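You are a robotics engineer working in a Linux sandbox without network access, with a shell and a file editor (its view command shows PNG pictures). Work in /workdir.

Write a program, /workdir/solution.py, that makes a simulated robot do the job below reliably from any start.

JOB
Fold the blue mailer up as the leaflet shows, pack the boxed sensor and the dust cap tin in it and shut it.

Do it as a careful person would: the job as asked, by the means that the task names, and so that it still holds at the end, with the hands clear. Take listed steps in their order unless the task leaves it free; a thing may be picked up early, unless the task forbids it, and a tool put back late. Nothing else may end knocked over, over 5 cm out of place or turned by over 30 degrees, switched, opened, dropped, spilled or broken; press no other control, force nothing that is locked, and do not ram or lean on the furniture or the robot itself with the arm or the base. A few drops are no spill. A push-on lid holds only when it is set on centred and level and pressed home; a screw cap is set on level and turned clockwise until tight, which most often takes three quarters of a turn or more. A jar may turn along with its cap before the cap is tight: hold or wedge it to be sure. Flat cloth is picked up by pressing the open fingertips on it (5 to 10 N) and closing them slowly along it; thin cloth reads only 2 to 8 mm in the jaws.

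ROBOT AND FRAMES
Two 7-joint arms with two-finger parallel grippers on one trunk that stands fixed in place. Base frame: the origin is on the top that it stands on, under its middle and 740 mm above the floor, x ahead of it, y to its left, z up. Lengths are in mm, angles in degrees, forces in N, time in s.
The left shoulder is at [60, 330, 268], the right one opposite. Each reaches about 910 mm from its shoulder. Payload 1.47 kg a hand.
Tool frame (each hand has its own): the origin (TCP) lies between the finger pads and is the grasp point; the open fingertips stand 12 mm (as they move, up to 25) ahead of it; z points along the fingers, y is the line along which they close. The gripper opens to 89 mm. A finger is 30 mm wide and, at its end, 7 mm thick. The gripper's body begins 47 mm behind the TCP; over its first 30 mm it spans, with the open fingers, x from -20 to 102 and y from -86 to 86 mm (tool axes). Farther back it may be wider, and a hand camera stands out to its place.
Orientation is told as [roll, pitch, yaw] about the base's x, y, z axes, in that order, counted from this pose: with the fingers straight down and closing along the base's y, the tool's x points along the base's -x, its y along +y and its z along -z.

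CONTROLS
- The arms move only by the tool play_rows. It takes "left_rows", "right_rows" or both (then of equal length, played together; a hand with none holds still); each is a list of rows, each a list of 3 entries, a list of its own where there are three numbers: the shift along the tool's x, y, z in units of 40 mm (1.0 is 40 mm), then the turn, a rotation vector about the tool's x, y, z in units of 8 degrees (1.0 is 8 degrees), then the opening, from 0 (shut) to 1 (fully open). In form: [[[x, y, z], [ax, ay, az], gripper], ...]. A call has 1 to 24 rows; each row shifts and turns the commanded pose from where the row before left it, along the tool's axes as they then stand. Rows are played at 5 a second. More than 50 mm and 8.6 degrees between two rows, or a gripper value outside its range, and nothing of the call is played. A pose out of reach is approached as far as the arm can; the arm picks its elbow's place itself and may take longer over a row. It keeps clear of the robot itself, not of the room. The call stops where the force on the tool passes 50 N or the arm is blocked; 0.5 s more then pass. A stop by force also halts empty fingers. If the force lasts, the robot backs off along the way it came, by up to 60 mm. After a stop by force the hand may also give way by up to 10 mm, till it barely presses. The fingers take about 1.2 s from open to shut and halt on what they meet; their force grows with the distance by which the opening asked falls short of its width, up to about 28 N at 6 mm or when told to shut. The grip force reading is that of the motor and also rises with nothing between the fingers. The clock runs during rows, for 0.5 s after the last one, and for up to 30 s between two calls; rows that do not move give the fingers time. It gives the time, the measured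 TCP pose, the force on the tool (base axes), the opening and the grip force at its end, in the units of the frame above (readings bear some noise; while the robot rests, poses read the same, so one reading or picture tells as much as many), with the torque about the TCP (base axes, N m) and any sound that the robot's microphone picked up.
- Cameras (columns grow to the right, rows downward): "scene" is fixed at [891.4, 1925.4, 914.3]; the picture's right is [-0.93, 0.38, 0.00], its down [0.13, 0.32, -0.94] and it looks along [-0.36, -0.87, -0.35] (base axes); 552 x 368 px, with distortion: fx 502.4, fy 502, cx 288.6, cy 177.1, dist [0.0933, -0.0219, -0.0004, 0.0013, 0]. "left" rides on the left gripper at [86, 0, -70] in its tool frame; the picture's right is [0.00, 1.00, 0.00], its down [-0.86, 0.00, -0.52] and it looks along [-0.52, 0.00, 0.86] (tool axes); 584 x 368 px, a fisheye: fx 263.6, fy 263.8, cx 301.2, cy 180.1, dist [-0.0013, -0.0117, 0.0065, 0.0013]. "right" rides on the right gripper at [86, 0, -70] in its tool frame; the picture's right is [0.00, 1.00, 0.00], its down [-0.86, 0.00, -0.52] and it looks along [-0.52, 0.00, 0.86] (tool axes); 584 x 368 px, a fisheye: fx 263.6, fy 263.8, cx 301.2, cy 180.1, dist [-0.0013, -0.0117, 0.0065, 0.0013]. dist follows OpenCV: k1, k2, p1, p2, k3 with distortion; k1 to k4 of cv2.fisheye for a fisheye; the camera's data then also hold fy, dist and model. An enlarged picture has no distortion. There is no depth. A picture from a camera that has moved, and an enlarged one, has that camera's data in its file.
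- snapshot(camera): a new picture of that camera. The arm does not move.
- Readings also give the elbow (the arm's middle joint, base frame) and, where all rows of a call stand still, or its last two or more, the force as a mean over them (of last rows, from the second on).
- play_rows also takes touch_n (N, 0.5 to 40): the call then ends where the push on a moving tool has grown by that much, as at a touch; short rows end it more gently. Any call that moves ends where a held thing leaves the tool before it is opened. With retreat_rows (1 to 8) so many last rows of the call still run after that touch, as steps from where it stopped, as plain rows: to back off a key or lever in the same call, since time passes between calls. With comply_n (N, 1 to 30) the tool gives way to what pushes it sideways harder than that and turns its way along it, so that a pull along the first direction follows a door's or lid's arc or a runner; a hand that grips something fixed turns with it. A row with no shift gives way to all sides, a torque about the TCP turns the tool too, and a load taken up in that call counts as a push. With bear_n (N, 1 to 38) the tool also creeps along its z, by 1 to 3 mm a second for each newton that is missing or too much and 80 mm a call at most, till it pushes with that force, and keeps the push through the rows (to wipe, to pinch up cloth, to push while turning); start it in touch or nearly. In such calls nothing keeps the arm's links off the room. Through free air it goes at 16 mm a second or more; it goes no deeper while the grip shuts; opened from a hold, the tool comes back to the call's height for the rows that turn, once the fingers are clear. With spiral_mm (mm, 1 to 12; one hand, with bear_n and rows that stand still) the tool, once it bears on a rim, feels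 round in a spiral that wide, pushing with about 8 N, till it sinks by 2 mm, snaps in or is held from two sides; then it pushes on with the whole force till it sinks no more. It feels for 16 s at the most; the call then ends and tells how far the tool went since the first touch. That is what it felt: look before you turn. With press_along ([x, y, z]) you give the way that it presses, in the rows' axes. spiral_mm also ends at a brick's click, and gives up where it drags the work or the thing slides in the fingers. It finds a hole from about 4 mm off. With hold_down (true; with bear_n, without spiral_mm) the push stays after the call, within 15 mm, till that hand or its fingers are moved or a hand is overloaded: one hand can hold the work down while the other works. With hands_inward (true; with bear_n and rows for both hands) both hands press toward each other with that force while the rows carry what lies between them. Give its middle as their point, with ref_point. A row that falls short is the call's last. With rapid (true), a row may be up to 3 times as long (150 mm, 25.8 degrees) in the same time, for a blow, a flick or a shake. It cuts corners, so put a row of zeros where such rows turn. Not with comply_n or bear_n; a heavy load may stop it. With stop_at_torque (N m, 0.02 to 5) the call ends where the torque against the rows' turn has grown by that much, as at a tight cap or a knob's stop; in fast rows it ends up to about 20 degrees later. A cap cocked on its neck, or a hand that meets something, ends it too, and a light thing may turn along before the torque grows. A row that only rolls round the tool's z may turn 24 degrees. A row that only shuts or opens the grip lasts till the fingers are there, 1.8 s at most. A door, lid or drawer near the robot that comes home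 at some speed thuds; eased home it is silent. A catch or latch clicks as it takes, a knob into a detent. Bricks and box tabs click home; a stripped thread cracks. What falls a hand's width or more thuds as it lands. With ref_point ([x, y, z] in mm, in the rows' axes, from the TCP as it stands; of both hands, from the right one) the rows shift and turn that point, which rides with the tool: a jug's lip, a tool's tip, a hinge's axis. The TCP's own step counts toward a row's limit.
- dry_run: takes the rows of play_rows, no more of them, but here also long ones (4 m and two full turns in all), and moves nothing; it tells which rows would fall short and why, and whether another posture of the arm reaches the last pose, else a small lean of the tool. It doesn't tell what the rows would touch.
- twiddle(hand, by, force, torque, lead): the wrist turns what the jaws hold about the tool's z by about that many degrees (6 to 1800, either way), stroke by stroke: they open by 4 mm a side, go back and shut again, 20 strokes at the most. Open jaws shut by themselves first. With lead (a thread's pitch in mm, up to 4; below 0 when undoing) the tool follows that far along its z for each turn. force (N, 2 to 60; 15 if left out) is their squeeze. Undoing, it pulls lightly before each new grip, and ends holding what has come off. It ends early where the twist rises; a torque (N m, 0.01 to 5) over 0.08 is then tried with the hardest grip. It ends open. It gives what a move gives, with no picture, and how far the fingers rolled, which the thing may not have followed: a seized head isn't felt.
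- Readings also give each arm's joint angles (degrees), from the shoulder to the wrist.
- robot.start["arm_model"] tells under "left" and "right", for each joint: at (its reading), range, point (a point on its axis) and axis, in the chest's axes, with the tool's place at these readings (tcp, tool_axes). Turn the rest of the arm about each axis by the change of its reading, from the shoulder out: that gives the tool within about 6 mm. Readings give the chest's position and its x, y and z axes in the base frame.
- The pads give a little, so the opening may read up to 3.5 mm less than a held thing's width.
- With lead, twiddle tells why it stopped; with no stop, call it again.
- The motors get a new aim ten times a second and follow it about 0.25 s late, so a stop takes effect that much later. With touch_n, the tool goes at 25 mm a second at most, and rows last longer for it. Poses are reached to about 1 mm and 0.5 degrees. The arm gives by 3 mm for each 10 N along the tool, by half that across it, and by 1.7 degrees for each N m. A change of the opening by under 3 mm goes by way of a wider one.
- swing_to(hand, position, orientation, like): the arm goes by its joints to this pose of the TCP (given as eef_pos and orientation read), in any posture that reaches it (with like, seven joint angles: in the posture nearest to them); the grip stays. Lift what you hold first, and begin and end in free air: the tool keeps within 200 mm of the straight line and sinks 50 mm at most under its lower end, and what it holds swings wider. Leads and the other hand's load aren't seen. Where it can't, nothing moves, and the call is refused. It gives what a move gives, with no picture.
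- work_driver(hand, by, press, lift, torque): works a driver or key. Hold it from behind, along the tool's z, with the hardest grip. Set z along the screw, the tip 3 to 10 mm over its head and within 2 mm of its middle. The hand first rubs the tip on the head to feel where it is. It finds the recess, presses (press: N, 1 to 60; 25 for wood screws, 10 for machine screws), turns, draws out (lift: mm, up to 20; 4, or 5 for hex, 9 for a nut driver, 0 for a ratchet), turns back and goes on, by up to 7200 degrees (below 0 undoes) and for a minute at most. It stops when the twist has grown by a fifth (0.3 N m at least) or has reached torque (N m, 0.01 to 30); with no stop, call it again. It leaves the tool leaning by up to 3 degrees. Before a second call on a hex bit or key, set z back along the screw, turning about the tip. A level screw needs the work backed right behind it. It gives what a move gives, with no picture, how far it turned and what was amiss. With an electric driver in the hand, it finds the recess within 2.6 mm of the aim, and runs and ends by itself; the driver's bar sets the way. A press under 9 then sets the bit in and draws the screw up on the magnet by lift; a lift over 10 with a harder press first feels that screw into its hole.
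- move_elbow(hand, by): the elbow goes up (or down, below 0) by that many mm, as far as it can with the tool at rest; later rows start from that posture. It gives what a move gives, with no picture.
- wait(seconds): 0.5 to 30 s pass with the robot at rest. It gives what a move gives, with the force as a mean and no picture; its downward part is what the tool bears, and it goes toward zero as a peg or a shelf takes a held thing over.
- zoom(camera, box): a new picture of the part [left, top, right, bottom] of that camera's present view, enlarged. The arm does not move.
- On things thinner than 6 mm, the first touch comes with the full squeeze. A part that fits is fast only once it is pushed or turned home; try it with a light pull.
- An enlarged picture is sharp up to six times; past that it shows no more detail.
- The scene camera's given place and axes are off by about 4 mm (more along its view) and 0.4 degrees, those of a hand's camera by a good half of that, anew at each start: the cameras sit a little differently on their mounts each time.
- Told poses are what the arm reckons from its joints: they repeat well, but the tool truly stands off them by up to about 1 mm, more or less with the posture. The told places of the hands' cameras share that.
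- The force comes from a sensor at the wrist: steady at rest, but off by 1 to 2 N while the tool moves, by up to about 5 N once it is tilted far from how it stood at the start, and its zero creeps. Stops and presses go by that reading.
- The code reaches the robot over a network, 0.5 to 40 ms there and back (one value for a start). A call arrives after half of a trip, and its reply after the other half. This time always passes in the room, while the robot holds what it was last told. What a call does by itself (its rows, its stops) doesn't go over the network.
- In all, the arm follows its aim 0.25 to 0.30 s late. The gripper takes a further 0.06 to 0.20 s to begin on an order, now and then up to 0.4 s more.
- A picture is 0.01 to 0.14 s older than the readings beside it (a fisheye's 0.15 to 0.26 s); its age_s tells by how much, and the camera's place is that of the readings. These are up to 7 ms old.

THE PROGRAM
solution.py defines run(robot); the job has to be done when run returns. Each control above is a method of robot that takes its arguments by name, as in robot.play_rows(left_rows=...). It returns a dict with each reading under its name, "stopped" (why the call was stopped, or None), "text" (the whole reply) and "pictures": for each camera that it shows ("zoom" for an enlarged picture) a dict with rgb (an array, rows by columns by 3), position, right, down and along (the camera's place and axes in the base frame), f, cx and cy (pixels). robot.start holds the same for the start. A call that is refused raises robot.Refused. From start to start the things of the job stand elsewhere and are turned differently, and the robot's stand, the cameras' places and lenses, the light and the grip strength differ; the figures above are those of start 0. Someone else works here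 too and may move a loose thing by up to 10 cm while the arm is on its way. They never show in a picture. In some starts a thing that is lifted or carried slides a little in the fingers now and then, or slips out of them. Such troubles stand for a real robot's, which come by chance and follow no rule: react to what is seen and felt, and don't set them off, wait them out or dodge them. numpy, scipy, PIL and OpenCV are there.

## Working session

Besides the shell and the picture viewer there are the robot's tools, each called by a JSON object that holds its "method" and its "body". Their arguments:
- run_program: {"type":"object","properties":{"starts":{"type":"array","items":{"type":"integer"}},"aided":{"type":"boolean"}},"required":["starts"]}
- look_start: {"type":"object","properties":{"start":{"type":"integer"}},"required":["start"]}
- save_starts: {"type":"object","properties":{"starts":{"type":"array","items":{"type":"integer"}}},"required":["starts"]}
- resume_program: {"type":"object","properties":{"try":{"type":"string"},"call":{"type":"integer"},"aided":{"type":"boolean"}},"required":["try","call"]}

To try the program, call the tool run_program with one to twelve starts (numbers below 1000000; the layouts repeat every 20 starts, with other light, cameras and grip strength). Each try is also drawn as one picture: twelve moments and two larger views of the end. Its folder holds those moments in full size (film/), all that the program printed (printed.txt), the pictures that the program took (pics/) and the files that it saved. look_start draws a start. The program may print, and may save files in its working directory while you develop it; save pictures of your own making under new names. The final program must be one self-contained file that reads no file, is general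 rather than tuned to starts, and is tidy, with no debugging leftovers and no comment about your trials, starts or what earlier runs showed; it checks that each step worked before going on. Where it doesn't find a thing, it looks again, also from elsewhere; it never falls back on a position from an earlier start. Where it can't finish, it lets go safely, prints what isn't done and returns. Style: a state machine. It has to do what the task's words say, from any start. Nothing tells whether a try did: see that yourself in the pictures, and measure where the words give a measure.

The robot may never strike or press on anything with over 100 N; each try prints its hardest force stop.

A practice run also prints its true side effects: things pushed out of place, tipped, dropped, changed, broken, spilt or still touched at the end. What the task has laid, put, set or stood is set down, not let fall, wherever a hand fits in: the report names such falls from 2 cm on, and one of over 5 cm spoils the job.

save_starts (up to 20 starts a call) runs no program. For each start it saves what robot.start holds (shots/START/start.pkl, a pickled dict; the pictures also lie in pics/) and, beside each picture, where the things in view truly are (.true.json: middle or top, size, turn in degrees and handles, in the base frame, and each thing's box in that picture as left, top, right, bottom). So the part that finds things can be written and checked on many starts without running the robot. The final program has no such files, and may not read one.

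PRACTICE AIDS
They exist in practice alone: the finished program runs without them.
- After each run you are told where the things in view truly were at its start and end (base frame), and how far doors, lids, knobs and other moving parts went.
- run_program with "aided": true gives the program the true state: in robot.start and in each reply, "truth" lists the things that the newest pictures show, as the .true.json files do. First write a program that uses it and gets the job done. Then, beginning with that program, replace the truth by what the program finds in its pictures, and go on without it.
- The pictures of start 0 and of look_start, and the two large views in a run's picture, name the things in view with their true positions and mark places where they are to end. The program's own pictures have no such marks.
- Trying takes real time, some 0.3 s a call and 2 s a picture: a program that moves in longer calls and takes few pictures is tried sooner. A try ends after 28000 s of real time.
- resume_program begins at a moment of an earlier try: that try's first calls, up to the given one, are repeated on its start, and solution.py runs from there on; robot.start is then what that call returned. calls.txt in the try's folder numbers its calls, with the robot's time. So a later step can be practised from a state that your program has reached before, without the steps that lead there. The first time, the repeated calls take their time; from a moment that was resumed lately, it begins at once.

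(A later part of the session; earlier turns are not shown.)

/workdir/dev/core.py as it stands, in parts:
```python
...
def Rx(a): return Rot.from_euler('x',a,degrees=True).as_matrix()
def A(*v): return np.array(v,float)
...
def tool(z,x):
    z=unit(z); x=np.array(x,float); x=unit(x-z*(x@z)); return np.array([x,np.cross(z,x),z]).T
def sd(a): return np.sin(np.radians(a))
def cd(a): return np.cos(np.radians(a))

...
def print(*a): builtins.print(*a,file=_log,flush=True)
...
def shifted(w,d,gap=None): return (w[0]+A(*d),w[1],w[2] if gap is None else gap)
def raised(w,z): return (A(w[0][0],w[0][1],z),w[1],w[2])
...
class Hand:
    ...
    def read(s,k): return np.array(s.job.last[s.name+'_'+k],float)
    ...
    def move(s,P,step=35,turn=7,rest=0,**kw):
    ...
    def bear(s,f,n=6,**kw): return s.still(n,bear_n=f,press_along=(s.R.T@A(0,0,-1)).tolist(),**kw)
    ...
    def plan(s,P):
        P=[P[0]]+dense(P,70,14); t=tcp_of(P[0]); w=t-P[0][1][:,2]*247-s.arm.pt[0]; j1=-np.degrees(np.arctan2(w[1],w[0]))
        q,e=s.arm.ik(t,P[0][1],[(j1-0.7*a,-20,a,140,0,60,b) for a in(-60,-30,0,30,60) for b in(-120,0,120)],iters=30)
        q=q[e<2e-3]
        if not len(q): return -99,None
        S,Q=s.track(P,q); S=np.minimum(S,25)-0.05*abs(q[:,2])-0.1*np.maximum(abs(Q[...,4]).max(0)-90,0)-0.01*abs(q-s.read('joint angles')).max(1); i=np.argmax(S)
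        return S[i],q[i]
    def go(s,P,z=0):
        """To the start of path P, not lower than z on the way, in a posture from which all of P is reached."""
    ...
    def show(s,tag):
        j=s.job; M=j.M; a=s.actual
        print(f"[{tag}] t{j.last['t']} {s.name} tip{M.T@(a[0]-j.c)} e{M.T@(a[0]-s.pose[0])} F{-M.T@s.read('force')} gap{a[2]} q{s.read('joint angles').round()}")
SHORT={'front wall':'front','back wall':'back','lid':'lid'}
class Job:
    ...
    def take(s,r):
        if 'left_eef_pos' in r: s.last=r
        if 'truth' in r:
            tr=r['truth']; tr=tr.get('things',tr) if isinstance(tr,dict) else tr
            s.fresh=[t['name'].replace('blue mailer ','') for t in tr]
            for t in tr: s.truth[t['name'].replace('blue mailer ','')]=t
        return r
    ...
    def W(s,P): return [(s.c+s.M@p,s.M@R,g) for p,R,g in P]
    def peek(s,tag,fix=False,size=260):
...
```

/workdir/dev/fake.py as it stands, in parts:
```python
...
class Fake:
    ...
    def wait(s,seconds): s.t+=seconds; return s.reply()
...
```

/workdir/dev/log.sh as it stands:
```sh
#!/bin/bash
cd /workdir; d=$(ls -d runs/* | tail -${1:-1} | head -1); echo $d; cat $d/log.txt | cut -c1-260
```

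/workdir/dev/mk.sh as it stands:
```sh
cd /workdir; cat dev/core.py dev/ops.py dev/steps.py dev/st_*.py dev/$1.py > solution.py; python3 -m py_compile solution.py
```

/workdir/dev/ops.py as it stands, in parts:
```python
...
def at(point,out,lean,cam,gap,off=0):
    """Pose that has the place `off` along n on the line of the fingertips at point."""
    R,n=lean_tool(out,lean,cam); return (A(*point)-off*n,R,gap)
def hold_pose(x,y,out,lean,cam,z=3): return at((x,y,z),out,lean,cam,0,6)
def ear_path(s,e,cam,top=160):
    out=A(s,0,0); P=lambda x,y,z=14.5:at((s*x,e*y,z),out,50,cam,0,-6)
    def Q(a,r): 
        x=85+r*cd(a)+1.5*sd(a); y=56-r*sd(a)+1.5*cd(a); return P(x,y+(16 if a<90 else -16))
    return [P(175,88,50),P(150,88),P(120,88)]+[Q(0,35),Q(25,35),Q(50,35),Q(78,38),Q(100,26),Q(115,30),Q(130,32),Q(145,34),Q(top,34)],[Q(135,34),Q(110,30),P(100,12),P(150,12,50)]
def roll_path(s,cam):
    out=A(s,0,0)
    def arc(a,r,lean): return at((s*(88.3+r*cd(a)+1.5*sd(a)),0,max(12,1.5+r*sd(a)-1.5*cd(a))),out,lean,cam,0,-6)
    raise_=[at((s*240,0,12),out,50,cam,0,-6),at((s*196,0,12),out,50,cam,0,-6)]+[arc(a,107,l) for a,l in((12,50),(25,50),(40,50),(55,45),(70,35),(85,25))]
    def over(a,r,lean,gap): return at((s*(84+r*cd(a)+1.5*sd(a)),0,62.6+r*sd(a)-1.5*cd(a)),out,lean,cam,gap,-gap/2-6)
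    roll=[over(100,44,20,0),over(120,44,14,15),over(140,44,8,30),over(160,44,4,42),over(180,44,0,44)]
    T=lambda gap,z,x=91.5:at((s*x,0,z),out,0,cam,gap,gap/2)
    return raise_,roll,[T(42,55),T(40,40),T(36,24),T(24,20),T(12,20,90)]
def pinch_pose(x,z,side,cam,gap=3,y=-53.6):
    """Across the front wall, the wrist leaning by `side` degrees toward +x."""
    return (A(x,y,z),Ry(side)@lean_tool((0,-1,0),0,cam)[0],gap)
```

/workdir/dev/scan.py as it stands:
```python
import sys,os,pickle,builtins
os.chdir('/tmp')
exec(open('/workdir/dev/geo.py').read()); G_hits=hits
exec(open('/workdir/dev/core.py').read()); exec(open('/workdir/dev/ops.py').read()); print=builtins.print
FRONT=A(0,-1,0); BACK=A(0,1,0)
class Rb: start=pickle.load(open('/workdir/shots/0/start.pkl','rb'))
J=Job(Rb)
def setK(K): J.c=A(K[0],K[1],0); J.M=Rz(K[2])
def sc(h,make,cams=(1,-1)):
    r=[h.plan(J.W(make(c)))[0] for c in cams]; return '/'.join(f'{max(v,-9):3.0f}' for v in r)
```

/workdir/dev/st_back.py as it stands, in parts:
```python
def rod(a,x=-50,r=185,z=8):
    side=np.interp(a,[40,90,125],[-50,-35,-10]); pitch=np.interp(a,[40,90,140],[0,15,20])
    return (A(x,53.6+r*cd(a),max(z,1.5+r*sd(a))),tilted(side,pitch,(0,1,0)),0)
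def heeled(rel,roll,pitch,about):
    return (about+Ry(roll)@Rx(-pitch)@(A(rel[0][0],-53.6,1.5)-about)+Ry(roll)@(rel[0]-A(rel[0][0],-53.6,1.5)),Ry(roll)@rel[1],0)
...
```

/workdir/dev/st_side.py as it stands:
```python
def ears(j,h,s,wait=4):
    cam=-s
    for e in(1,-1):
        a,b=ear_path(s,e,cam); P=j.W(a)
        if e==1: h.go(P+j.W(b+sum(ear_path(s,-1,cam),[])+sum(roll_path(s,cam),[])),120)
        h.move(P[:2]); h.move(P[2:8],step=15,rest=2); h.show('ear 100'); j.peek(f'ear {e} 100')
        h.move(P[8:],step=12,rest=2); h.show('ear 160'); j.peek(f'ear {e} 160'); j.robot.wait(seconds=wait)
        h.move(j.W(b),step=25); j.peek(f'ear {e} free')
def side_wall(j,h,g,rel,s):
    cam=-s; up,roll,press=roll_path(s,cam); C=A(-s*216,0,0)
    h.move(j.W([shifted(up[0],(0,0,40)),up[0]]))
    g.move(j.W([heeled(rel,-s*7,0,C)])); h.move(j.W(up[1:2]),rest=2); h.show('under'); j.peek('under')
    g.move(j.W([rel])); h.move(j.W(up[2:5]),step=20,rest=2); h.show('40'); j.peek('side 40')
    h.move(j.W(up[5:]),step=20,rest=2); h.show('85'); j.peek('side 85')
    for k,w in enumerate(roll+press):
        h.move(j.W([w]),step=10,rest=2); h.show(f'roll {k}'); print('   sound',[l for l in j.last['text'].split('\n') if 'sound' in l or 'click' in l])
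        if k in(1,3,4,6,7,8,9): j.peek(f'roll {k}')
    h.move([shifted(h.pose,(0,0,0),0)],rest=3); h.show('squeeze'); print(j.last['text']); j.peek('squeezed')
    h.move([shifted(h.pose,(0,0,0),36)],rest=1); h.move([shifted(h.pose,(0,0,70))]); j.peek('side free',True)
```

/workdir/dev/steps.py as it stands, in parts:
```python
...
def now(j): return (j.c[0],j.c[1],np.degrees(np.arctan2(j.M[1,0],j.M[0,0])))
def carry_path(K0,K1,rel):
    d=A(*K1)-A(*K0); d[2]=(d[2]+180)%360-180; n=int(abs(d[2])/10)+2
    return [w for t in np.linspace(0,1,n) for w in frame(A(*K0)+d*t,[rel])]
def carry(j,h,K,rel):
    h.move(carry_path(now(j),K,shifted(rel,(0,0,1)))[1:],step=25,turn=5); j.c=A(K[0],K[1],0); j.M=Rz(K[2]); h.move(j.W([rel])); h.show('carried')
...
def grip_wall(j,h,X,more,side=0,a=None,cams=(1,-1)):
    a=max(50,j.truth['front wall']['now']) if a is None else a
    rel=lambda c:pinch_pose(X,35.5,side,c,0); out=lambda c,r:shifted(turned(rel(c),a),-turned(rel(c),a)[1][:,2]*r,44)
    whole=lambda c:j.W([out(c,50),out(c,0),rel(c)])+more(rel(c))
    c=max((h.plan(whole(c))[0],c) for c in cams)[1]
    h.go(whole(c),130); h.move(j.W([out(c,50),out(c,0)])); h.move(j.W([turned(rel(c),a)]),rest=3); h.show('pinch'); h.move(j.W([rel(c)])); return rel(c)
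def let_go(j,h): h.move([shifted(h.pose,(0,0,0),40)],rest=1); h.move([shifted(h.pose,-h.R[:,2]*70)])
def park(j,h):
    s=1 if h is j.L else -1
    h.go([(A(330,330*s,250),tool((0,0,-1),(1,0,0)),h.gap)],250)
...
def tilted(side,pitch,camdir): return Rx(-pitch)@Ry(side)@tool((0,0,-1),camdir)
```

```bash
cd /workdir; cat > dev/e13.py <<'EOF'
def run(robot):
    j=Job(robot); j.peek('start',True); j.L.gap=0; j.R.gap=0; h=j.R; g=j.L
    def edge(a,r,pitch,side=-5):
        R=tilted(side,pitch,(0,1,0)); return (A(0,53.6+r*cd(a)+1.5*sd(a),1.5+r*sd(a)-1.5*cd(a))+R[:,0]*16,R,0)
    up=[rod(a) for a in range(40,91,10)]+[rod(100,-40,175),rod(110,-25,150),edge(115,110,20,-15),edge(122,80,15,-10),edge(130,52,10),edge(140,50,5),edge(150,50,0),edge(160,50,0)]
    h.move(j.W(up[:-3]),step=30,rest=2); h.show('130'); j.peek('back 130')
    h.move(j.W(up[-3:]),step=15,rest=2); h.show('160'); j.peek('back 160'); robot.wait(seconds=10)
    h.move(j.W([edge(145,50,0),edge(130,52,10),edge(110,54,20),edge(90,56,25),edge(70,60,35),edge(70,140,35)]),step=30,rest=3); j.peek('free',True)
    g.move([shifted(g.pose,(0,0,15)),shifted(g.pose,-g.R[:,2]*60+A(0,0,60))])
    j.R.move([shifted(j.R.pose,j.M@A(0,60,0)),shifted(j.R.pose,j.M@A(-120,120,60))]); j.R.go([(A(400,-250,200),tool((0,0,-1),(1,0,0)),0)],160)
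    j.L.move([raised(j.L.pose,130)]); j.L.move([shifted(j.L.pose,j.M@A(-80,-110,0))])
    K=(250,60,110); rel=grip_wall(j,j.L,55,lambda r:carry_path(now(j),K,r),cams=(1,)); carry(j,j.L,K,rel); j.peek('carried')
    ears(j,j.R,-1); side_wall(j,j.R,j.L,rel,-1)
EOF
sed -i 's/T(36,24),T(24,20),T(12,20,90)/T(36,28),T(24,26),T(12,26,90)/' dev/ops.py
sed -i "s/h.move(P\[2:8\],step=15,rest=2); h.show('ear 100'); j.peek(f'ear {e} 100')/h.move(P[2:8],step=15)/; s/if k in(1,3,4,6,7,8,9)/if k in(4,6,7,8,9)/" dev/st_side.py
sh dev/mk.sh e13
```

```text
(no output)
```

{"method": "resume_program", "body": {"try": "023_start0", "call": 72, "aided": true}}

```text
start 0: the program ran to its end; ended at 269 s after 66 calls; force stops 0; side effects: mailer front is still touched; picture: runs/025_start0/film.png
truly, at the start (base frame, mm): blue mailer middle [199.0, 81.0, 2.0], turned 126.0 degrees; boxed sensor middle [225.0, -218.0, 10.0], turned -41.0 degrees; blue mailer inside top [196.0, 79.0, 3.0], turned 126.0 degrees; dust cap tin middle [240.0, -320.0, 9.0], turned -59.0 degrees; blue mailer left front ear middle [330.0, 42.0, 2.0], turned to -0.0 degrees (shut 90.0, open 0.0); blue mailer left wall top middle [289.0, -42.0, 2.0], turned to 0.0 degrees (shut 90.0, open 0.0); blue mailer left outer wall middle [269.0, -15.0, 2.0], turned to -0.0 degrees (shut 90.0, open 0.0); blue mailer left inner wall middle [309.0, -69.0, 2.0], turned to 0.0 degrees (shut 90.0, open 0.0); blue mailer front wall middle [267.0, 131.0, 2.0], turned to 0.0 degrees (shut 90.0, open 0.0); blue mailer left back ear middle [196.0, -55.0, 2.0], turned to 0.0 degrees (shut 90.0, open 0.0); blue mailer back wall middle [131.0, 32.0, 2.0], turned to -0.0 degrees (shut 90.0, open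 0.0); blue mailer right front ear middle [202.0, 218.0, 2.0], turned to -0.0 degrees (shut 90.0, open 0.0); blue mailer right outer wall middle [129.0, 178.0, 2.0], turned to -0.0 degrees (shut 90.0, open 0.0); blue mailer left lid wing middle [123.0, -97.0, 2.0], turned to 0.0 degrees (shut 90.0, open 0.0); blue mailer right wall top middle [110.0, 205.0, 2.0], turned to 0.0 degrees (shut 90.0, open 0.0); blue mailer lid middle [65.0, -16.0, 2.0], turned to -0.0 degrees (shut 90.0, open 0.0)
truly, at the end (base frame, mm): blue mailer middle [249.0, 59.0, 2.0], turned 110.0 degrees; boxed sensor middle [250.0, -320.0, 10.0], turned 1.0 degrees; blue mailer inside top [246.0, 58.0, 3.0], turned 110.0 degrees; dust cap tin middle [239.0, -400.0, 9.0], turned -149.0 degrees; blue mailer left wall top middle [278.0, -21.0, 64.0], turned to 73.4 degrees (shut 90.0, open 0.0); blue mailer right front ear middle [267.0, 180.0, 31.0], turned to -8.5 degrees (shut 90.0, open 0.0); blue mailer front wall middle [300.0, 77.0, 32.0], turned to 89.8 degrees (shut 90.0, open 0.0); blue mailer left lid wing middle [221.0, -57.0, 114.0], turned to 0.3 degrees (shut 90.0, open 0.0); blue mailer left inner wall middle [277.0, -18.0, 34.0], turned to 105.7 degrees (shut 90.0, open 0.0); blue mailer left outer wall middle [279.0, -24.0, 32.0], turned to 89.8 degrees (shut 90.0, open 0.0); blue mailer left back ear middle [247.0, -32.0, 33.0], turned to 89.6 degrees (shut 90.0, open 0.0); blue mailer left front ear middle [306.0, -11.0, 31.0], turned to 89.5 degrees (shut 90.0, open 0.0); blue mailer right outer wall middle [209.0, 171.0, 2.0], turned to 0.7 degrees (shut 90.0, open 0.0); blue mailer lid middle [188.0, 37.0, 114.0], turned to 0.6 degrees (shut 90.0, open 0.0); blue mailer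 right wall top middle [198.0, 203.0, 3.0], turned to 1.2 degrees (shut 90.0, open 0.0); blue mailer back wall middle [196.0, 40.0, 32.0], turned to 83.5 degrees (shut 90.0, open 0.0)
truly, parts that move: blue mailer left front ear turns from 90 (shut) to 0 (open) degrees: -0 at the start, -20.2 to 161.2 on the way, 89.5 at the end; blue mailer left wall top turns from 90 (shut) to 0 (open) degrees: 0 at the start, 0 to 87.7 on the way, 73.4 at the end; blue mailer left outer wall turns from 90 (shut) to 0 (open) degrees: -0 at the start, -0.1 to 90.5 on the way, 89.8 at the end; blue mailer left inner wall turns from 90 (shut) to 0 (open) degrees: 0 at the start, 0 to 110.4 on the way, 105.7 at the end; blue mailer front wall turns from 90 (shut) to 0 (open) degrees: 0 at the start, 0 to 145.2 on the way, 89.8 at the end; blue mailer left back ear turns from 90 (shut) to 0 (open) degrees: 0 at the start, -29.7 to 155.7 on the way, 89.6 at the end; blue mailer back wall turns from 90 (shut) to 0 (open) degrees: -0 at the start, -0 to 148.7 on the way, 83.5 at the end; blue mailer right front ear turns from 90 (shut) to 0 (open) degrees: -0 at the start, -20.2 to -0 on the way, -8.5 at the end
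```

```bash
cd /workdir; sh dev/log.sh | grep -v '^left_\|^right_\|^chest\|sound \[\]'; cp $(ls -d runs/*|tail -1)/sheet.png pics/last.png
```

```text
runs/025_start0
keys True ['zoom']
<start> t165.9 box [272.0, 108.0, 2.0] -177.0 tilt0 bw=36 fw=86 l=2 rfe=-9 tf=2
[130] t171.3 right tip[ 0.6 37.5 40. ] e[0.6 0.5 0.5] F[ 1.2 -2.5 -0.6] gap0.0 q[ 37.  11.  22. 137.  13.  28. 134.]
<back 130> t171.3 box [271.0, 108.0, 2.0] -177.0 tilt0 bw=128 fw=86 rfe=-9
[160] t173.0 right tip[-0.6 20.5 32.3] e[-0.6 -2.6 12.3] F[ -2.8  -7.5 -22.3] gap0.0 q[ 44.  18.  18. 127.  -1.  38. 148.]
<back 160> t173.0 box [271.0, 116.0, 2.0] -175.0 tilt0 bw=143 fw=86 lbe=-12 lfe=-9 rbe=-12 rfe=-9
<free> t186.9 box [271.0, 116.0, 2.0] -174.0 tilt0 bw=88 fw=86 lbe=-14 rbe=-14 rfe=-9
  go right plan 24 direct 82 [ 10.1 -23.2   2.8 140.2   1.2  63.   12.2]
   !! left None t: 196.1
   !! left None t: 196.9
  go left plan 8 direct 2 [ 89.6 -71.9 -43.8 168.4 -41.7  76.8 -92.5]
     arrived [110. -94. -54. 165. -56.  99. -76.] [15.9]
[pinch] t205.3 left tip[ 55.3 -55.9  35.3] e[ 0.3 -0.1 -0.2] F[ 0.2 -0.2 -0.6] gap2.9 q[103. -94. -79. 173. -81.  91. -78.]
[carried] t210.6 left tip[ 54.8 -53.4  35.4] e[-0.2  0.2 -0.1] F[ 0.2 -0.2 -0.4] gap2.9 q[ 122.  -94.  -81.  155.  -83.   97. -153.]
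<carried> t210.6 box [250.0, 59.0, 2.0] 110.0 tilt0 bw=85 fw=90 lfe=-9 rbe=-14 rfe=-9
  go right plan 22 direct 20 [-24.6 -33.4  28.4 168.1  60.6  81.7 -55.5]
[ear 160] t219.1 right tip[-57.4  27.2  11. ] e[-0.   0.2  1.1] F[ 0.6  1.3 -0.6] gap0.0 q[ 48.  10. -10. 154.  94.  49. -69.]
<ear 1 160> t219.1 box [248.0, 59.0, 2.0] 109.0 tilt0 bw=82 fw=90 lbe=155 lfe=-9 rbe=-14 rfe=-9
<ear 1 free> t225.5 box [249.0, 59.0, 2.0] 110.0 tilt0 bw=81 fw=90 lbe=90 lfe=-9 rbe=-14 rfe=-9
[ear 160] t231.7 right tip[-56.7 -25.9  10.3] e[0.7 1.1 0.4] F[ 1.2 -0.8  0.4] gap0.0 q[ 46.  16. -11. 145.  89.  51. -65.]
<ear -1 160> t231.7 box [249.0, 59.0, 2.0] 110.0 tilt0 bw=81 fw=90 lbe=90 lfe=161 rbe=-14 rfe=-9
<ear -1 free> t238.1 box [249.0, 59.0, 2.0] 110.0 tilt0 bw=81 fw=90 lbe=90 lfe=94 rbe=-13 rfe=-9
[under] t241.9 right tip[-199.7    0.7    7.4] e[ 0.2  0.7 -0. ] F[ 0.5 -0.2  0.2] gap0.0 q[ 33.  15. -25. 150.  70.  61. -72.]
<under> t241.9 box [249.0, 60.0, 21.0] 110.0 tilt9 bw=81 fw=83 lbe=90 lfe=94 rbe=-13 rfe=-9 row=4
[40] t244.9 right tip[-174.7    0.5   65. ] e[0.3 0.5 0.5] F[0.5 0.1 0.9] gap0.0 q[ 36.   0. -24. 154.  63.  58. -59.]
<side 40> t244.9 box [250.0, 59.0, 2.0] 110.0 tilt0 bw=81 fw=90 lbe=90 lfe=94 liw=6 low=38 lwt=7 rbe=-13 rfe=-8
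[85] t247.2 right tip[-104.     0.5  106.9] e[0.6 0.5 1.5] F[0.8 0.8 0. ] gap0.0 q[ 43. -16.  -1. 155.  40.  38.  -9.]
<side 85> t247.2 box [250.0, 59.0, 2.0] 110.0 tilt0 bw=81 fw=90 lbe=90 lfe=94 liw=5 low=83 lwt=6 rbe=-13 rfe=-8
[roll 0] t248.9 right tip[-82.9   0.8 105.1] e[0.5 0.8 0.9] F[1.3 0.1 0. ] gap0.0 q[ 43. -14.   4. 153.  34.  36.   1.]
[roll 1] t250.3 right tip[-76.1   0.6  99.6] e[0.3 0.6 1.4] F[ 2.3 -0.1 -1.5] gap14.8 q[ 42. -12.   9. 150.  24.  36.  12.]
[roll 2] t251.6 right tip[-72.    0.2  90.9] e[0.1 0.2 1.8] F[ 0.8  0.7 -2.4] gap29.6 q[ 41.  -9.  13. 148.  15.  36.  22.]
[roll 3] t253.0 right tip[-69.5   0.7  78.2] e[0.6 0.7 1. ] F[ 0.7 -0.9 -1.7] gap42.0 q[ 40.  -5.  15. 146.   8.  36.  29.]
[roll 4] t255.0 right tip[-68.    0.4  65.3] e[0.  0.4 1.2] F[-0.3  0.3 -2.1] gap43.9 q[ 40.  -2.  17. 145.   2.  37.  36.]
<roll 4> t255.0 box [250.0, 59.0, 2.0] 110.0 tilt0 bw=81 fw=90 lbe=91 lfe=94 liw=25 low=90 lwt=66 rbe=-13 rfe=-8
[roll 5] t256.8 right tip[-69.9   1.   56.7] e[0.6 1.  1.7] F[-0.4  1.1 -2.5] gap42.8 q[ 40.  -1.  17. 145.   1.  35.  36.]
[roll 6] t258.8 right tip[-70.8   0.9  41.1] e[0.7 0.9 1.1] F[-0.5  0.4 -1.9] gap40.4 q[ 40.   2.  17. 146.  -1.  32.  37.]
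<roll 6> t258.8 box [250.0, 58.0, 2.0] 110.0 tilt0 bw=82 fw=90 lbe=90 lfe=94 liw=48 low=90 lwt=78 rbe=-13 rfe=-8
[roll 7] t260.3 right tip[-73.1   0.9  29.5] e[0.4 0.9 1.5] F[-0.4  1.3 -1.7] gap36.4 q[ 40.   4.  16. 146.  -2.  30.  38.]
<roll 7> t260.3 box [250.0, 59.0, 2.0] 110.0 tilt0 bw=83 fw=90 lbe=90 lfe=94 liw=56 low=90 lwt=85 rbe=-13 rfe=-8
[roll 8] t262.4 right tip[-78.8   0.7  26.6] e[0.7 0.7 0.6] F[ 0.5  0.6 -1.6] gap24.8 q[ 39.   3.  16. 147.  -2.  30.  37.]
<roll 8> t262.4 box [250.0, 59.0, 2.0] 110.0 tilt0 bw=84 fw=90 lbe=90 lfe=94 liw=69 low=90 lwt=88 rbe=-13 rfe=-8
[roll 9] t264.6 right tip[-83.2   0.3  27.4] e[0.8 0.3 1.4] F[-0.2 -0.3 -2.2] gap16.8 q[ 39.   3.  16. 148.  -1.  29.  35.]
<roll 9> t264.6 box [250.0, 59.0, 2.0] 110.0 tilt0 bw=84 fw=90 lbe=89 lfe=89 liw=88 low=89 lwt=80 rbe=-13 rfe=-8
[squeeze] t266.1 right tip[-85.6   0.8  27.7] e[-1.6  0.8  1.7] F[ 4.3 -0.6 -5. ] gap9.2 q[ 39.   3.  16. 148.  -1.  30.  36.]
t: 266.1
right joints allow a turn about the tool's z of: [140.0, -210.0]
<squeezed> t266.1 box [250.0, 60.0, 2.0] 110.0 tilt0 bw=84 fw=90 lbe=90 lfe=90 liw=110 low=90 lwt=70 rbe=-13 rfe=-8
<side free> t269.2 box [249.0, 59.0, 2.0] 110.0 tilt0 bw=84 fw=90 lbe=90 lfe=90 liw=106 low=90 lwt=73 rbe=-13 rfe=-8
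```

```bash
cd /workdir; grep -i 'click\|sound:' runs/025_start0/log.txt | head; tail -8 runs/025_start0/calls.txt; cat > dev/s3.py <<'EOF'
exec(open('/workdir/dev/scan.py').read())
def work(s):
    def f(c):
        return sum(ear_path(s,1,c),[])+sum(ear_path(s,-1,c),[])+sum(roll_path(s,c),[])
    return f
side=lambda s:(lambda c:[at((s*85,0,30),(s,0,0),0,c,10)])
print('K | R work -x, L pinch +55 | L work +x, R holds -x wall')
for x in (230,260,290):
  for y in (-60,0,60):
    for yaw in (70,90,110):
        setK((x,y,yaw)); print((x,y,yaw),sc(J.R,work(-1),(1,)),sc(J.L,lambda c:[pinch_pose(55,35,0,c)]),'|',sc(J.L,work(1),(-1,)),sc(J.R,side(-1),(1,)))
EOF
time python3 dev/s3.py
```

```text
131 262.4 s zoom
132 264.6 s play_rows
133 264.6 s zoom
134 266.1 s play_rows
135 266.1 s zoom
136 268.0 s play_rows
137 269.2 s play_rows
138 269.2 s zoom
keys True ['scene', 'right', 'left']
K | R work -x, L pinch +55 | L work +x, R holds -x wall
(230, -60, 70)  -9  22/ 24 |  15  20
(230, -60, 90)  -9  22/ 24 |  -9  20
(230, -60, 110)  14   4/ 24 |  -9  23
(230, 0, 70)  -9  22/ 24 |  14  22
(230, 0, 90)  -9  22/ 24 |  -9  22
(230, 0, 110)  13  19/ 24 |  -9  22
(230, 60, 70)  -9  22/ 24 |  15  20
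(230, 60, 90)  -9  22/ 24 |  -9  20
(230, 60, 110)  14  21/ 24 |  -9  21
(260, -60, 70)  -9  22/ 24 |  24  21
(260, -60, 90)  -9  22/ 24 |  -9  23
(260, -60, 110)  23  17/ 24 |  -9  24
(260, 0, 70)  -9  22/ 24 |  24  23
(260, 0, 90)  -9  22/ 24 |  -9  24
(260, 0, 110)  23  19/ 24 |  -9  23
(260, 60, 70)  -9  22/ 24 |  24  22
(260, 60, 90)  -9  22/ 24 |  -9  22
(260, 60, 110)  23  22/ 24 |  -9  22
(290, -60, 70)  -9  22/ 24 |  24  24
(290, -60, 90)  -9  22/ 24 |  -9  24
(290, -60, 110)  22  20/ 24 |  -9  23
(290, 0, 70)  -9  22/ 24 |  24  24
(290, 0, 90)  -9  22/ 24 |  -9  24
(290, 0, 110)  22  18/ 24 |  -9  23
(290, 60, 70)  -9  22/ 24 |  24  23
(290, 60, 90)  -9  22/ 24 |  -9  22
(290, 60, 110)  23  22/ 24 |  -9  23
real	0m2.424s
user	0m2.496s
sys	0m0.052s
```

```bash
cd /workdir; python3 - <<'EOF'
import re
s=open('dev/ops.py').read()
a=s.index('def ear_path'); b=s.index('def roll_path')
s=s[:a]+'''def ear_path(s,e,cam,top=160):
    out=A(s,0,0); P=lambda x,y,z=14.5:at((s*x,e*y,z),out,50,cam,0,-6)
    def Q(a,r,z=14.5): 
        x=85+r*cd(a)+1.5*sd(a); y=56-r*sd(a)+1.5*cd(a); return P(x,y+(16 if a<90 else -16),z)
    return [P(175,88,50),P(150,88),P(120,88)]+[Q(0,35),Q(25,35),Q(50,35),Q(78,38),Q(100,26,18),Q(115,30,23),Q(130,32,25),Q(145,34,25),Q(top,34,25)],[Q(145,34,20),Q(130,34,16),Q(110,30),P(100,12),P(150,12,50)]
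'''+s[b:]
open('dev/ops.py','w').write(s)
s=open('dev/core.py').read()
s=s.replace("gap{a[2]} q","gap{a[2]} g{s.read('grasp_force')} q")
s=s.replace("        if 'left_eef_pos' in r: s.last=r\n","        if 'left_eef_pos' in r: s.last=r\n        for l in r.get('text','').split('\\n'):\n            if not l.startswith(('left','right','chest','t:','truth')) and any(w in l for w in('sound','click','thud','hear','crack')): print('   SOUND',l[:150])\n")
open('dev/core.py','w').write(s)
EOF
cat > dev/st_side.py <<'EOF'
def ears(j,h,s,wait=4):
    cam=-s
    for e in(1,-1):
        a,b=ear_path(s,e,cam); P=j.W(a)
        if e==1: h.go(P+j.W(b+sum(ear_path(s,-1,cam),[])+sum(roll_path(s,cam),[])),120)
        h.move(P[:2]); h.move(P[2:],step=15); j.peek(f'ear {e} 160'); j.robot.wait(seconds=wait)
        h.move(j.W(b),step=25); j.peek(f'ear {e} free')
def press_top(j,h,s):
    T=lambda z:at((s*85,0,z),(s,0,0),0,-s,0)
    h.move([shifted(h.pose,(0,0,0),36)],rest=1); h.move([raised(h.pose,80)]); j.peek('side free')
    h.move(j.W([T(80)]),rest=2); h.move(j.W([T(68)])); h.bear(15,8); h.show('top'); j.peek('top pressed'); h.move(j.W([T(120)])); j.peek('top free',True)
def side_wall(j,h,g,rel,s):
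    cam=-s; up,roll,press=roll_path(s,cam); C=A(-s*216,0,0) if s<0 else A(-s*90,0,0)
    h.move(j.W([shifted(up[0],(0,0,40)),up[0]]))
    g.move(j.W([heeled(rel,-s*(7 if s<0 else 6),0,C)])); h.move(j.W(up[1:2])); j.peek('under')
    g.move(j.W([rel])); h.move(j.W(up[2:]),step=20); j.peek('side 85')
    h.move(j.W(roll+press[:3]),step=10); j.peek('rolled')
    for gap in(20,15,11,7):
        h.move(j.W([at((s*90,0,22),(s,0,0),0,cam,gap,gap/2)]),rest=3); h.show(f'gap {gap}'); j.peek(f'gap {gap}')
    press_top(j,h,s)
EOF
cat > dev/e14.py <<'EOF'
def run(robot):
    j=Job(robot); j.peek('start',True); j.L.gap=0
    j.R.gap=36; press_top(j,j.R,-1)
    let_go(j,j.L); park(j,j.L)
    K=(260,-30,70); rel=grip_wall(j,j.R,-55,lambda r:carry_path(now(j),K,r),a=88,cams=(-1,)); carry(j,j.R,K,rel); j.peek('carried')
    ears(j,j.L,1); side_wall(j,j.L,j.R,rel,1)
    let_go(j,j.R); j.peek('end')
EOF
sh dev/mk.sh e14
```

```text
(no output)
```

{"method": "resume_program", "body": {"try": "025_start0", "call": 138, "aided": true}}

```text
start 0: the program ran to its end; ended at 360 s after 66 calls; force stops 0; side effects: none; picture: runs/026_start0/film.png
truly, at the start (base frame, mm): blue mailer middle [199.0, 81.0, 2.0], turned 126.0 degrees; boxed sensor middle [225.0, -218.0, 10.0], turned -41.0 degrees; blue mailer inside top [196.0, 79.0, 3.0], turned 126.0 degrees; dust cap tin middle [240.0, -320.0, 9.0], turned -59.0 degrees; blue mailer left front ear middle [330.0, 42.0, 2.0], turned to -0.0 degrees (shut 90.0, open 0.0); blue mailer left wall top middle [289.0, -42.0, 2.0], turned to 0.0 degrees (shut 90.0, open 0.0); blue mailer left outer wall middle [269.0, -15.0, 2.0], turned to -0.0 degrees (shut 90.0, open 0.0); blue mailer left inner wall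 middle [309.0, -69.0, 2.0], turned to 0.0 degrees (shut 90.0, open 0.0); blue mailer front wall middle [267.0, 131.0, 2.0], turned to 0.0 degrees (shut 90.0, open 0.0); blue mailer left back ear middle [196.0, -55.0, 2.0], turned to 0.0 degrees (shut 90.0, open 0.0); blue mailer back wall middle [131.0, 32.0, 2.0], turned to -0.0 degrees (shut 90.0, open 0.0); blue mailer right front ear middle [202.0, 218.0, 2.0], turned to -0.0 degrees (shut 90.0, open 0.0); blue mailer right outer wall middle [129.0, 178.0, 2.0], turned to -0.0 degrees (shut 90.0, open 0.0); blue mailer left lid wing middle [123.0, -97.0, 2.0], turned to 0.0 degrees (shut 90.0, open 0.0); blue mailer right wall top middle [110.0, 205.0, 2.0], turned to 0.0 degrees (shut 90.0, open 0.0); blue mailer lid middle [65.0, -16.0, 2.0], turned to -0.0 degrees (shut 90.0, open 0.0)
truly, at the end (base frame, mm): blue mailer middle [261.0, -31.0, 2.0], turned 70.0 degrees; boxed sensor middle [250.0, -320.0, 10.0], turned 1.0 degrees; blue mailer inside top [257.0, -29.0, 3.0], turned 70.0 degrees; dust cap tin middle [239.0, -400.0, 9.0], turned -149.0 degrees; blue mailer right lid wing middle [234.0, 85.0, 114.0], turned to 0.9 degrees (shut 90.0, open 0.0); blue mailer right wall top middle [290.0, 49.0, 63.0], turned to 85.7 degrees (shut 90.0, open 0.0); blue mailer left wall top middle [232.0, -111.0, 63.0], turned to 84.0 degrees (shut 90.0, open 0.0); blue mailer left front ear middle [260.0, -121.0, 31.0], turned to 89.5 degrees (shut 90.0, open 0.0); blue mailer right inner wall middle [289.0, 46.0, 33.0], turned to 93.6 degrees (shut 90.0, open 0.0); blue mailer right outer wall middle [291.0, 52.0, 32.0], turned to 89.5 degrees (shut 90.0, open 0.0); blue mailer left inner wall middle [233.0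, -107.0, 33.0], turned to 95.3 degrees (shut 90.0, open 0.0); blue mailer front wall middle [311.0, -49.0, 32.0], turned to 90.2 degrees (shut 90.0, open 0.0); blue mailer right back ear middle [259.0, 60.0, 33.0], turned to 89.6 degrees (shut 90.0, open 0.0); blue mailer lid middle [199.0, -8.0, 114.0], turned to 0.4 degrees (shut 90.0, open 0.0); blue mailer left outer wall middle [231.0, -114.0, 32.0], turned to 89.6 degrees (shut 90.0, open 0.0); blue mailer right front ear middle [318.0, 39.0, 31.0], turned to 89.5 degrees (shut 90.0, open 0.0)
truly, parts that move: blue mailer left front ear turns from 90 (shut) to 0 (open) degrees: -0 at the start, -8.6 to 161.2 on the way, 89.5 at the end; blue mailer left wall top turns from 90 (shut) to 0 (open) degrees: 0 at the start, 0 to 87.7 on the way, 84 at the end; blue mailer left outer wall turns from 90 (shut) to 0 (open) degrees: -0 at the start, -0 to 90.5 on the way, 89.6 at the end; blue mailer left inner wall turns from 90 (shut) to 0 (open) degrees: 0 at the start, 0 to 110.4 on the way, 95.3 at the end; blue mailer front wall turns from 90 (shut) to 0 (open) degrees: 0 at the start, 0 to 90.2 on the way, 90.2 at the end; blue mailer left back ear turns from 90 (shut) to 0 (open) degrees: 0 at the start, -29.7 to 155.7 on the way, 89.6 at the end; blue mailer back wall turns from 90 (shut) to 0 (open) degrees: -0 at the start, -0 to 148.7 on the way, 83.5 at the end; blue mailer right front ear turns from 90 (shut) to 0 (open) degrees: -0 at the start, -8.6 to 156.7 on the way, 89.5 at the end
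```

```bash
cd /workdir; sh dev/log.sh; cp $(ls -d runs/*|tail -1)/sheet.png pics/last.png
```

```text
runs/026_start0
keys True ['zoom']
<start> t269.2 box [249.0, 59.0, 2.0] 110.0 tilt0 bw=84 fw=90 lbe=90 lfe=90 liw=106 low=90 lwt=73 rbe=-13 rfe=-8
<side free> t271.0 box [249.0, 59.0, 2.0] 110.0 tilt0 bw=84 fw=90 lbe=90 lfe=90 liw=106 low=90 lwt=73 rbe=-13 rfe=-8
   SOUND heard: click, click
[top] t275.6 right tip[-83.1   0.   64. ] e[0. 0. 0.] F[  0.3  -5.4 -15.7] gap0.0 g22.0 q[ 38.  -3.  17. 146.   2.  37.  34.]
<top pressed> t275.6 box [249.0, 59.0, 2.0] 110.0 tilt0 bw=84 fw=90 lbe=90 lfe=90 liw=95 low=90 lwt=85 rbe=-13 rfe=-8
<top free> t276.7 box [249.0, 59.0, 2.0] 110.0 tilt0 bw=84 fw=90 lbe=90 lfe=90 liw=95 low=90 lwt=84 rfe=-8
  go left plan 23 direct -99 [  0.  -42.   -0.  144.7   0.   77.3   0. ]
     arrived [ 45. -52. -32. 144. -25.  84.  27.] [64.4]
  go right plan 22 direct 23 [ 17.1   1.7  36.4 127.9   0.1  52.3 123.4]
[pinch] t297.9 right tip[-56.8 -54.2  28.2] e[-1.8  0.6 -7.2] F[ 0.4  0.5 -0.5] gap2.9 g25.4 q[ 34.  13.  20. 133.  -6.  36. 127.]
[carried] t302.0 right tip[-56.3 -54.5  29.5] e[-1.3 -0.9 -6. ] F[-0.1  0.1 -0.4] gap2.9 g24.9 q[ 30.  -7.  15. 158.   3.  29. 153.]
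<carried> t302.0 box [261.0, -31.0, 2.0] 70.0 tilt0 bw=84 fw=90 lbe=90 lfe=90 liw=95 low=90 lwt=84 rbe=-13 rfe=-8
  go left plan 24 direct 15 [ -7.1 -27.1   3.3 166.9  48.   74.  -52.9]
<ear 1 160> t309.4 box [260.0, -31.0, 2.0] 70.0 tilt0 bw=84 fw=90 lbe=90 lfe=90 liw=95 low=90 lwt=84 rbe=157 rfe=-8
<ear 1 free> t316.0 box [261.0, -31.0, 2.0] 70.0 tilt0 fw=90 lbe=90 lfe=90 liw=95 low=90 lwt=84 rbe=91 rfe=-8
<ear -1 160> t321.3 box [262.0, -31.0, 2.0] 70.0 tilt0 bw=84 fw=90 lbe=90 lfe=90 liw=95 low=90 lwt=84 rbe=91 rfe=157
<ear -1 free> t327.9 box [261.0, -31.0, 2.0] 70.0 tilt0 fw=90 lbe=90 lfe=90 liw=95 low=90 lwt=84 rbe=85 rfe=91
<under> t331.4 box [260.0, -32.0, 11.0] 70.0 tilt6 bw=84 fw=90 lbe=90 lfe=90 liw=95 low=90 lwt=84 rbe=85
<side 85> t335.0 box [261.0, -31.0, 2.0] 70.0 tilt0 fw=90 lbe=90 lfe=90 liw=95 low=90 lwt=84 rbe=88 rfe=91 riw=5 row=82 rwt=6
<rolled> t339.5 box [261.0, -31.0, 2.0] 70.0 tilt0 fw=90 lbe=90 lfe=90 liw=95 low=90 lwt=84 rbe=90 rfe=91 riw=54 row=90 rwt=90
[gap 20] t341.2 left tip[79.   0.2 23.7] e[-1.   0.2  1.7] F[ 1.6 -1.3 -6.8] gap21.2 g3.9 q[107.   1. -56. 151.   3.  28.  29.]
<gap 20> t341.2 box [261.0, -31.0, 2.0] 70.0 tilt0 fw=90 lbe=90 lfe=90 liw=95 low=90 lwt=84 rbe=89 rfe=91 riw=72 row=90 rwt=90
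[gap 15] t342.7 left tip[80.7 -0.1 24. ] e[-1.8 -0.1  2. ] F[ 2.8 -0.7 -5.1] gap19.6 g15.7 q[107.   1. -56. 151.   3.  28.  29.]
<gap 15> t342.7 box [261.0, -30.0, 2.0] 70.0 tilt0 fw=90 lbe=90 lfe=90 liw=95 low=90 lwt=84 rbe=89 rfe=89 riw=80 row=89 rwt=86
[gap 11] t344.2 left tip[82.2 -0.3 24.6] e[-2.3 -0.3  2.6] F[ 1.9 -2.8 -9.4] gap16.4 g16.9 q[107.   0. -56. 152.   2.  28.  30.]
<gap 11> t344.2 box [261.0, -30.0, 2.0] 70.0 tilt0 fw=90 lbe=90 lfe=90 liw=95 low=90 lwt=84 rbe=89 rfe=89 riw=93 row=89 rwt=77
[gap 7] t345.7 left tip[85.4 -0.6 24.5] e[-1.1 -0.6  2.5] F[ 0.2 -1.6 -9.9] gap9.2 g14.4 q[107.   1. -56. 151.   1.  28.  30.]
<gap 7> t345.7 box [262.0, -30.0, 2.0] 70.0 tilt0 fw=90 lbe=90 lfe=90 liw=95 low=90 lwt=84 rbe=90 rfe=90 riw=111 row=90 rwt=69
<side free> t349.3 box [261.0, -31.0, 2.0] 70.0 tilt0 fw=90 lbe=90 lfe=90 liw=95 low=90 lwt=84 rbe=90 rfe=90 riw=106 row=90 rwt=73
   SOUND heard: click, click
[top] t354.6 left tip[83.5 -0.1 63.7] e[0. 0. 0.] F[ -2.8  -4.3 -15.8] gap0.0 g21.8 q[103. -10. -53. 150. -13.  37.  40.]
<top pressed> t354.6 box [261.0, -31.0, 2.0] 70.0 tilt0 fw=90 lbe=90 lfe=90 liw=95 low=90 lwt=84 rbe=90 rfe=90 riw=94 row=90 rwt=87
<top free> t355.7 box [261.0, -31.0, 2.0] 70.0 tilt0 fw=90 lbe=90 lfe=90 liw=95 low=90 lwt=84 rbe=90 riw=94 row=90 rwt=86
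<end> t359.7 box [261.0, -31.0, 2.0] 70.0 tilt0 fw=90 lfe=90 liw=95 low=90 lwt=84 rbe=90 rfe=90 riw=94 row=90 rwt=86
```

```bash
cd /workdir; tail -3 runs/026_start0/calls.txt; cat >> dev/ops.py <<'EOF'
LID_Y=59.5; LID_Z=62.
def side_tool(s,lean,roll=0,up=1):
    """From side s, the wrist leaning outward; the jaws close along y, turned forward by roll about x."""
    return Rx(roll)@tool((-s*sd(lean),0,-cd(lean)),(0,0,up))
def wing_path(s,lean=70,up=1,y0=64,last=12):
    R=side_tool(s,lean,0,up); z=LID_Z+55
    P=lambda x,y,gap=60:(A(s*x,y0+y+gap/2,z),R,gap)
    return [P(175,25),P(110,25),P(110,0),P(106,-18),P(96,-33),P(84,-38),P(70,-38,48),P(58,-32,40),P(47,-25,30),P(47,1.5-last,last)],[P(47,-45,56),P(60,-52,64),P(90,-52,64),P(150,-52,64)]
def tuck_path(s,lean=90,up=1,y0=66,top=105):
    C=A(0,y0,LID_Z+103.5); R=side_tool(s,lean,0,up)
    P=lambda x,a,gap:(C+Rx(a)@A(s*x,0,30),Rx(a)@R,gap)
    return [P(150,0,50),P(42,0,50),P(42,0,0)]+[P(42,a,0) for a in np.linspace(0,top,6)[1:]]+[P(42,60,0),P(42,60,36),P(130,60,36)]
EOF
cat > dev/s3.py <<'EOF'
exec(open('/workdir/dev/scan.py').read())
f=lambda h,P:f'{max(h.plan(J.W(P))[0],-9):3.0f}'
print('K | R wing -x lean 55/70/90 up, down | R tuck lean 70/90 up, down | L pinch 0')
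for x in (230,260,300):
  for y in (0,60,120):
    for yaw in (70,90,110,130):
        setK((x,y,yaw)); print((x,y,yaw),*[f(J.R,sum(wing_path(-1,l,u),[])) for u in(1,-1) for l in(55,70,90)],'|',*[f(J.R,tuck_path(-1,l,u)) for u in(1,-1) for l in(70,90)],'|',sc(J.L,lambda c:[pinch_pose(0,35,0,c)]))
EOF
time python3 dev/s3.py
```

```text
202 358.7 s play_rows
203 359.7 s play_rows
204 359.7 s zoom
keys True ['scene', 'right', 'left']
K | R wing -x lean 55/70/90 up, down | R tuck lean 70/90 up, down | L pinch 0
(230, 0, 70)  -9  -9  -9  -9  -9  -9 |  -9  -9  -9  -9 |  22/ 24
(230, 0, 90)  -9  -9  -9  -9  -9  -9 |  -9  -9  -9  -9 |  22/ 24
(230, 0, 110)  -9   4  14  -9   7  23 |  13  11  15  21 |  17/ 24
(230, 0, 130)  18  17  16  24  24  23 |  20  17  24  23 |  -1/ 24
(230, 60, 70)  -9  -9  -9  -9  -9  -9 |  -9  -9  -9  -9 |  22/ 24
(230, 60, 90)  -9  -9  -9  -9  -9  -9 |  -9  -9  -9  -9 |  22/ 24
(230, 60, 110)  -9   2   8  -4   4  23 |  19  14  21  23 |  20/ 24
(230, 60, 130)  20  17  16  24  23  23 |  22  17  24  24 |  10/ 24
(230, 120, 70)  -9  -9  -9  -9  -9  -9 |  -9  -9  -9  -9 |  22/ 24
(230, 120, 90)  -9  -9  -9  -9  -9  -9 |  -9  -9  -9  -9 |  22/ 24
(230, 120, 110)   3   8   9   5  10  22 |  21  12  23  22 |  22/ 24
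(230, 120, 130)  22  17  16  24  23  24 |  22  18  24  23 |  20/ 24
(260, 0, 70)  -9  -9  -9  -9  -9  -9 |  -9  -9  -9  -9 |  22/ 24
(260, 0, 90)  -9  -9  -9  -9  -9  -9 |  -9  10  -9  -9 |  22/ 24
(260, 0, 110)   6   9  16   9  18  23 |  22  17  23  24 |  17/ 24
(260, 0, 130)  18  17  16  24  23  23 |  21  17  24  23 |  -9/ 24
(260, 60, 70)  -9  -9  -9  -9  -9  -9 |  -9  -9  -9  -9 |  22/ 24
(260, 60, 90)  -9  -9  -9  -9  -9  -9 |  -9  -9  -9  -9 |  22/ 24
(260, 60, 110)   8  12  16   9  16  23 |  22  17  24  23 |  19/ 24
(260, 60, 130)  20  17  16  24  24  23 |  22  18  24  24 |   8/ 24
(260, 120, 70)  -9  -9  -9  -9  -9  -9 |  -9  -9  -9  -9 |  22/ 24
(260, 120, 90)  -9  -9  -9  -9  -9  -9 |  -9  -9  -9  -9 |  22/ 24
(260, 120, 110)  15  13  15  17  21  23 |  22  17  23  23 |  22/ 24
(260, 120, 130)  22  18  16  24  23  24 |  22  20  24  23 |  20/ 24
(300, 0, 70)  -9  -9  -9  -9  -9  -9 |  -9  -9  -9  -9 |  22/ 24
(300, 0, 90)  -9  -9  -8  -9  -9   8 |  -9   1  -3   3 |  22/ 24
(300, 0, 110)  20  17  16  23  24  23 |  22  17  23  23 |  20/ 24
(300, 0, 130)  18  17  16  24  23  23 |  21  20  24  23 |   2/ 24
(300, 60, 70)  -9  -9  -9  -9  -9  -9 |  -9  -9  -9  -9 |  22/ 24
(300, 60, 90)  -9  -9  -9  -9  -9   4 |  -9   0  -5   2 |  22/ 24
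(300, 60, 110)  22  18  16  24  23  23 |  22  17  24  24 |  21/ 24
(300, 60, 130)  21  19  17  24  24  23 |  22  20  24  24 |   2/ 24
(300, 120, 70)  -9  -9  -9  -9  -9  -9 |  -9  -9  -9  -9 |  22/ 24
(300, 120, 90)  -9  -9  -9  -9  -9   2 |  -1  -1   1   1 |  22/ 24
(300, 120, 110)  22  18  16  24  23  23 |  22  17  24  23 |  22/ 24
(300, 120, 130)  22  20  20  24  23  24 |  22  21  24  23 |  19/ 24
real	0m12.491s
user	0m11.124s
sys	0m0.110s
```

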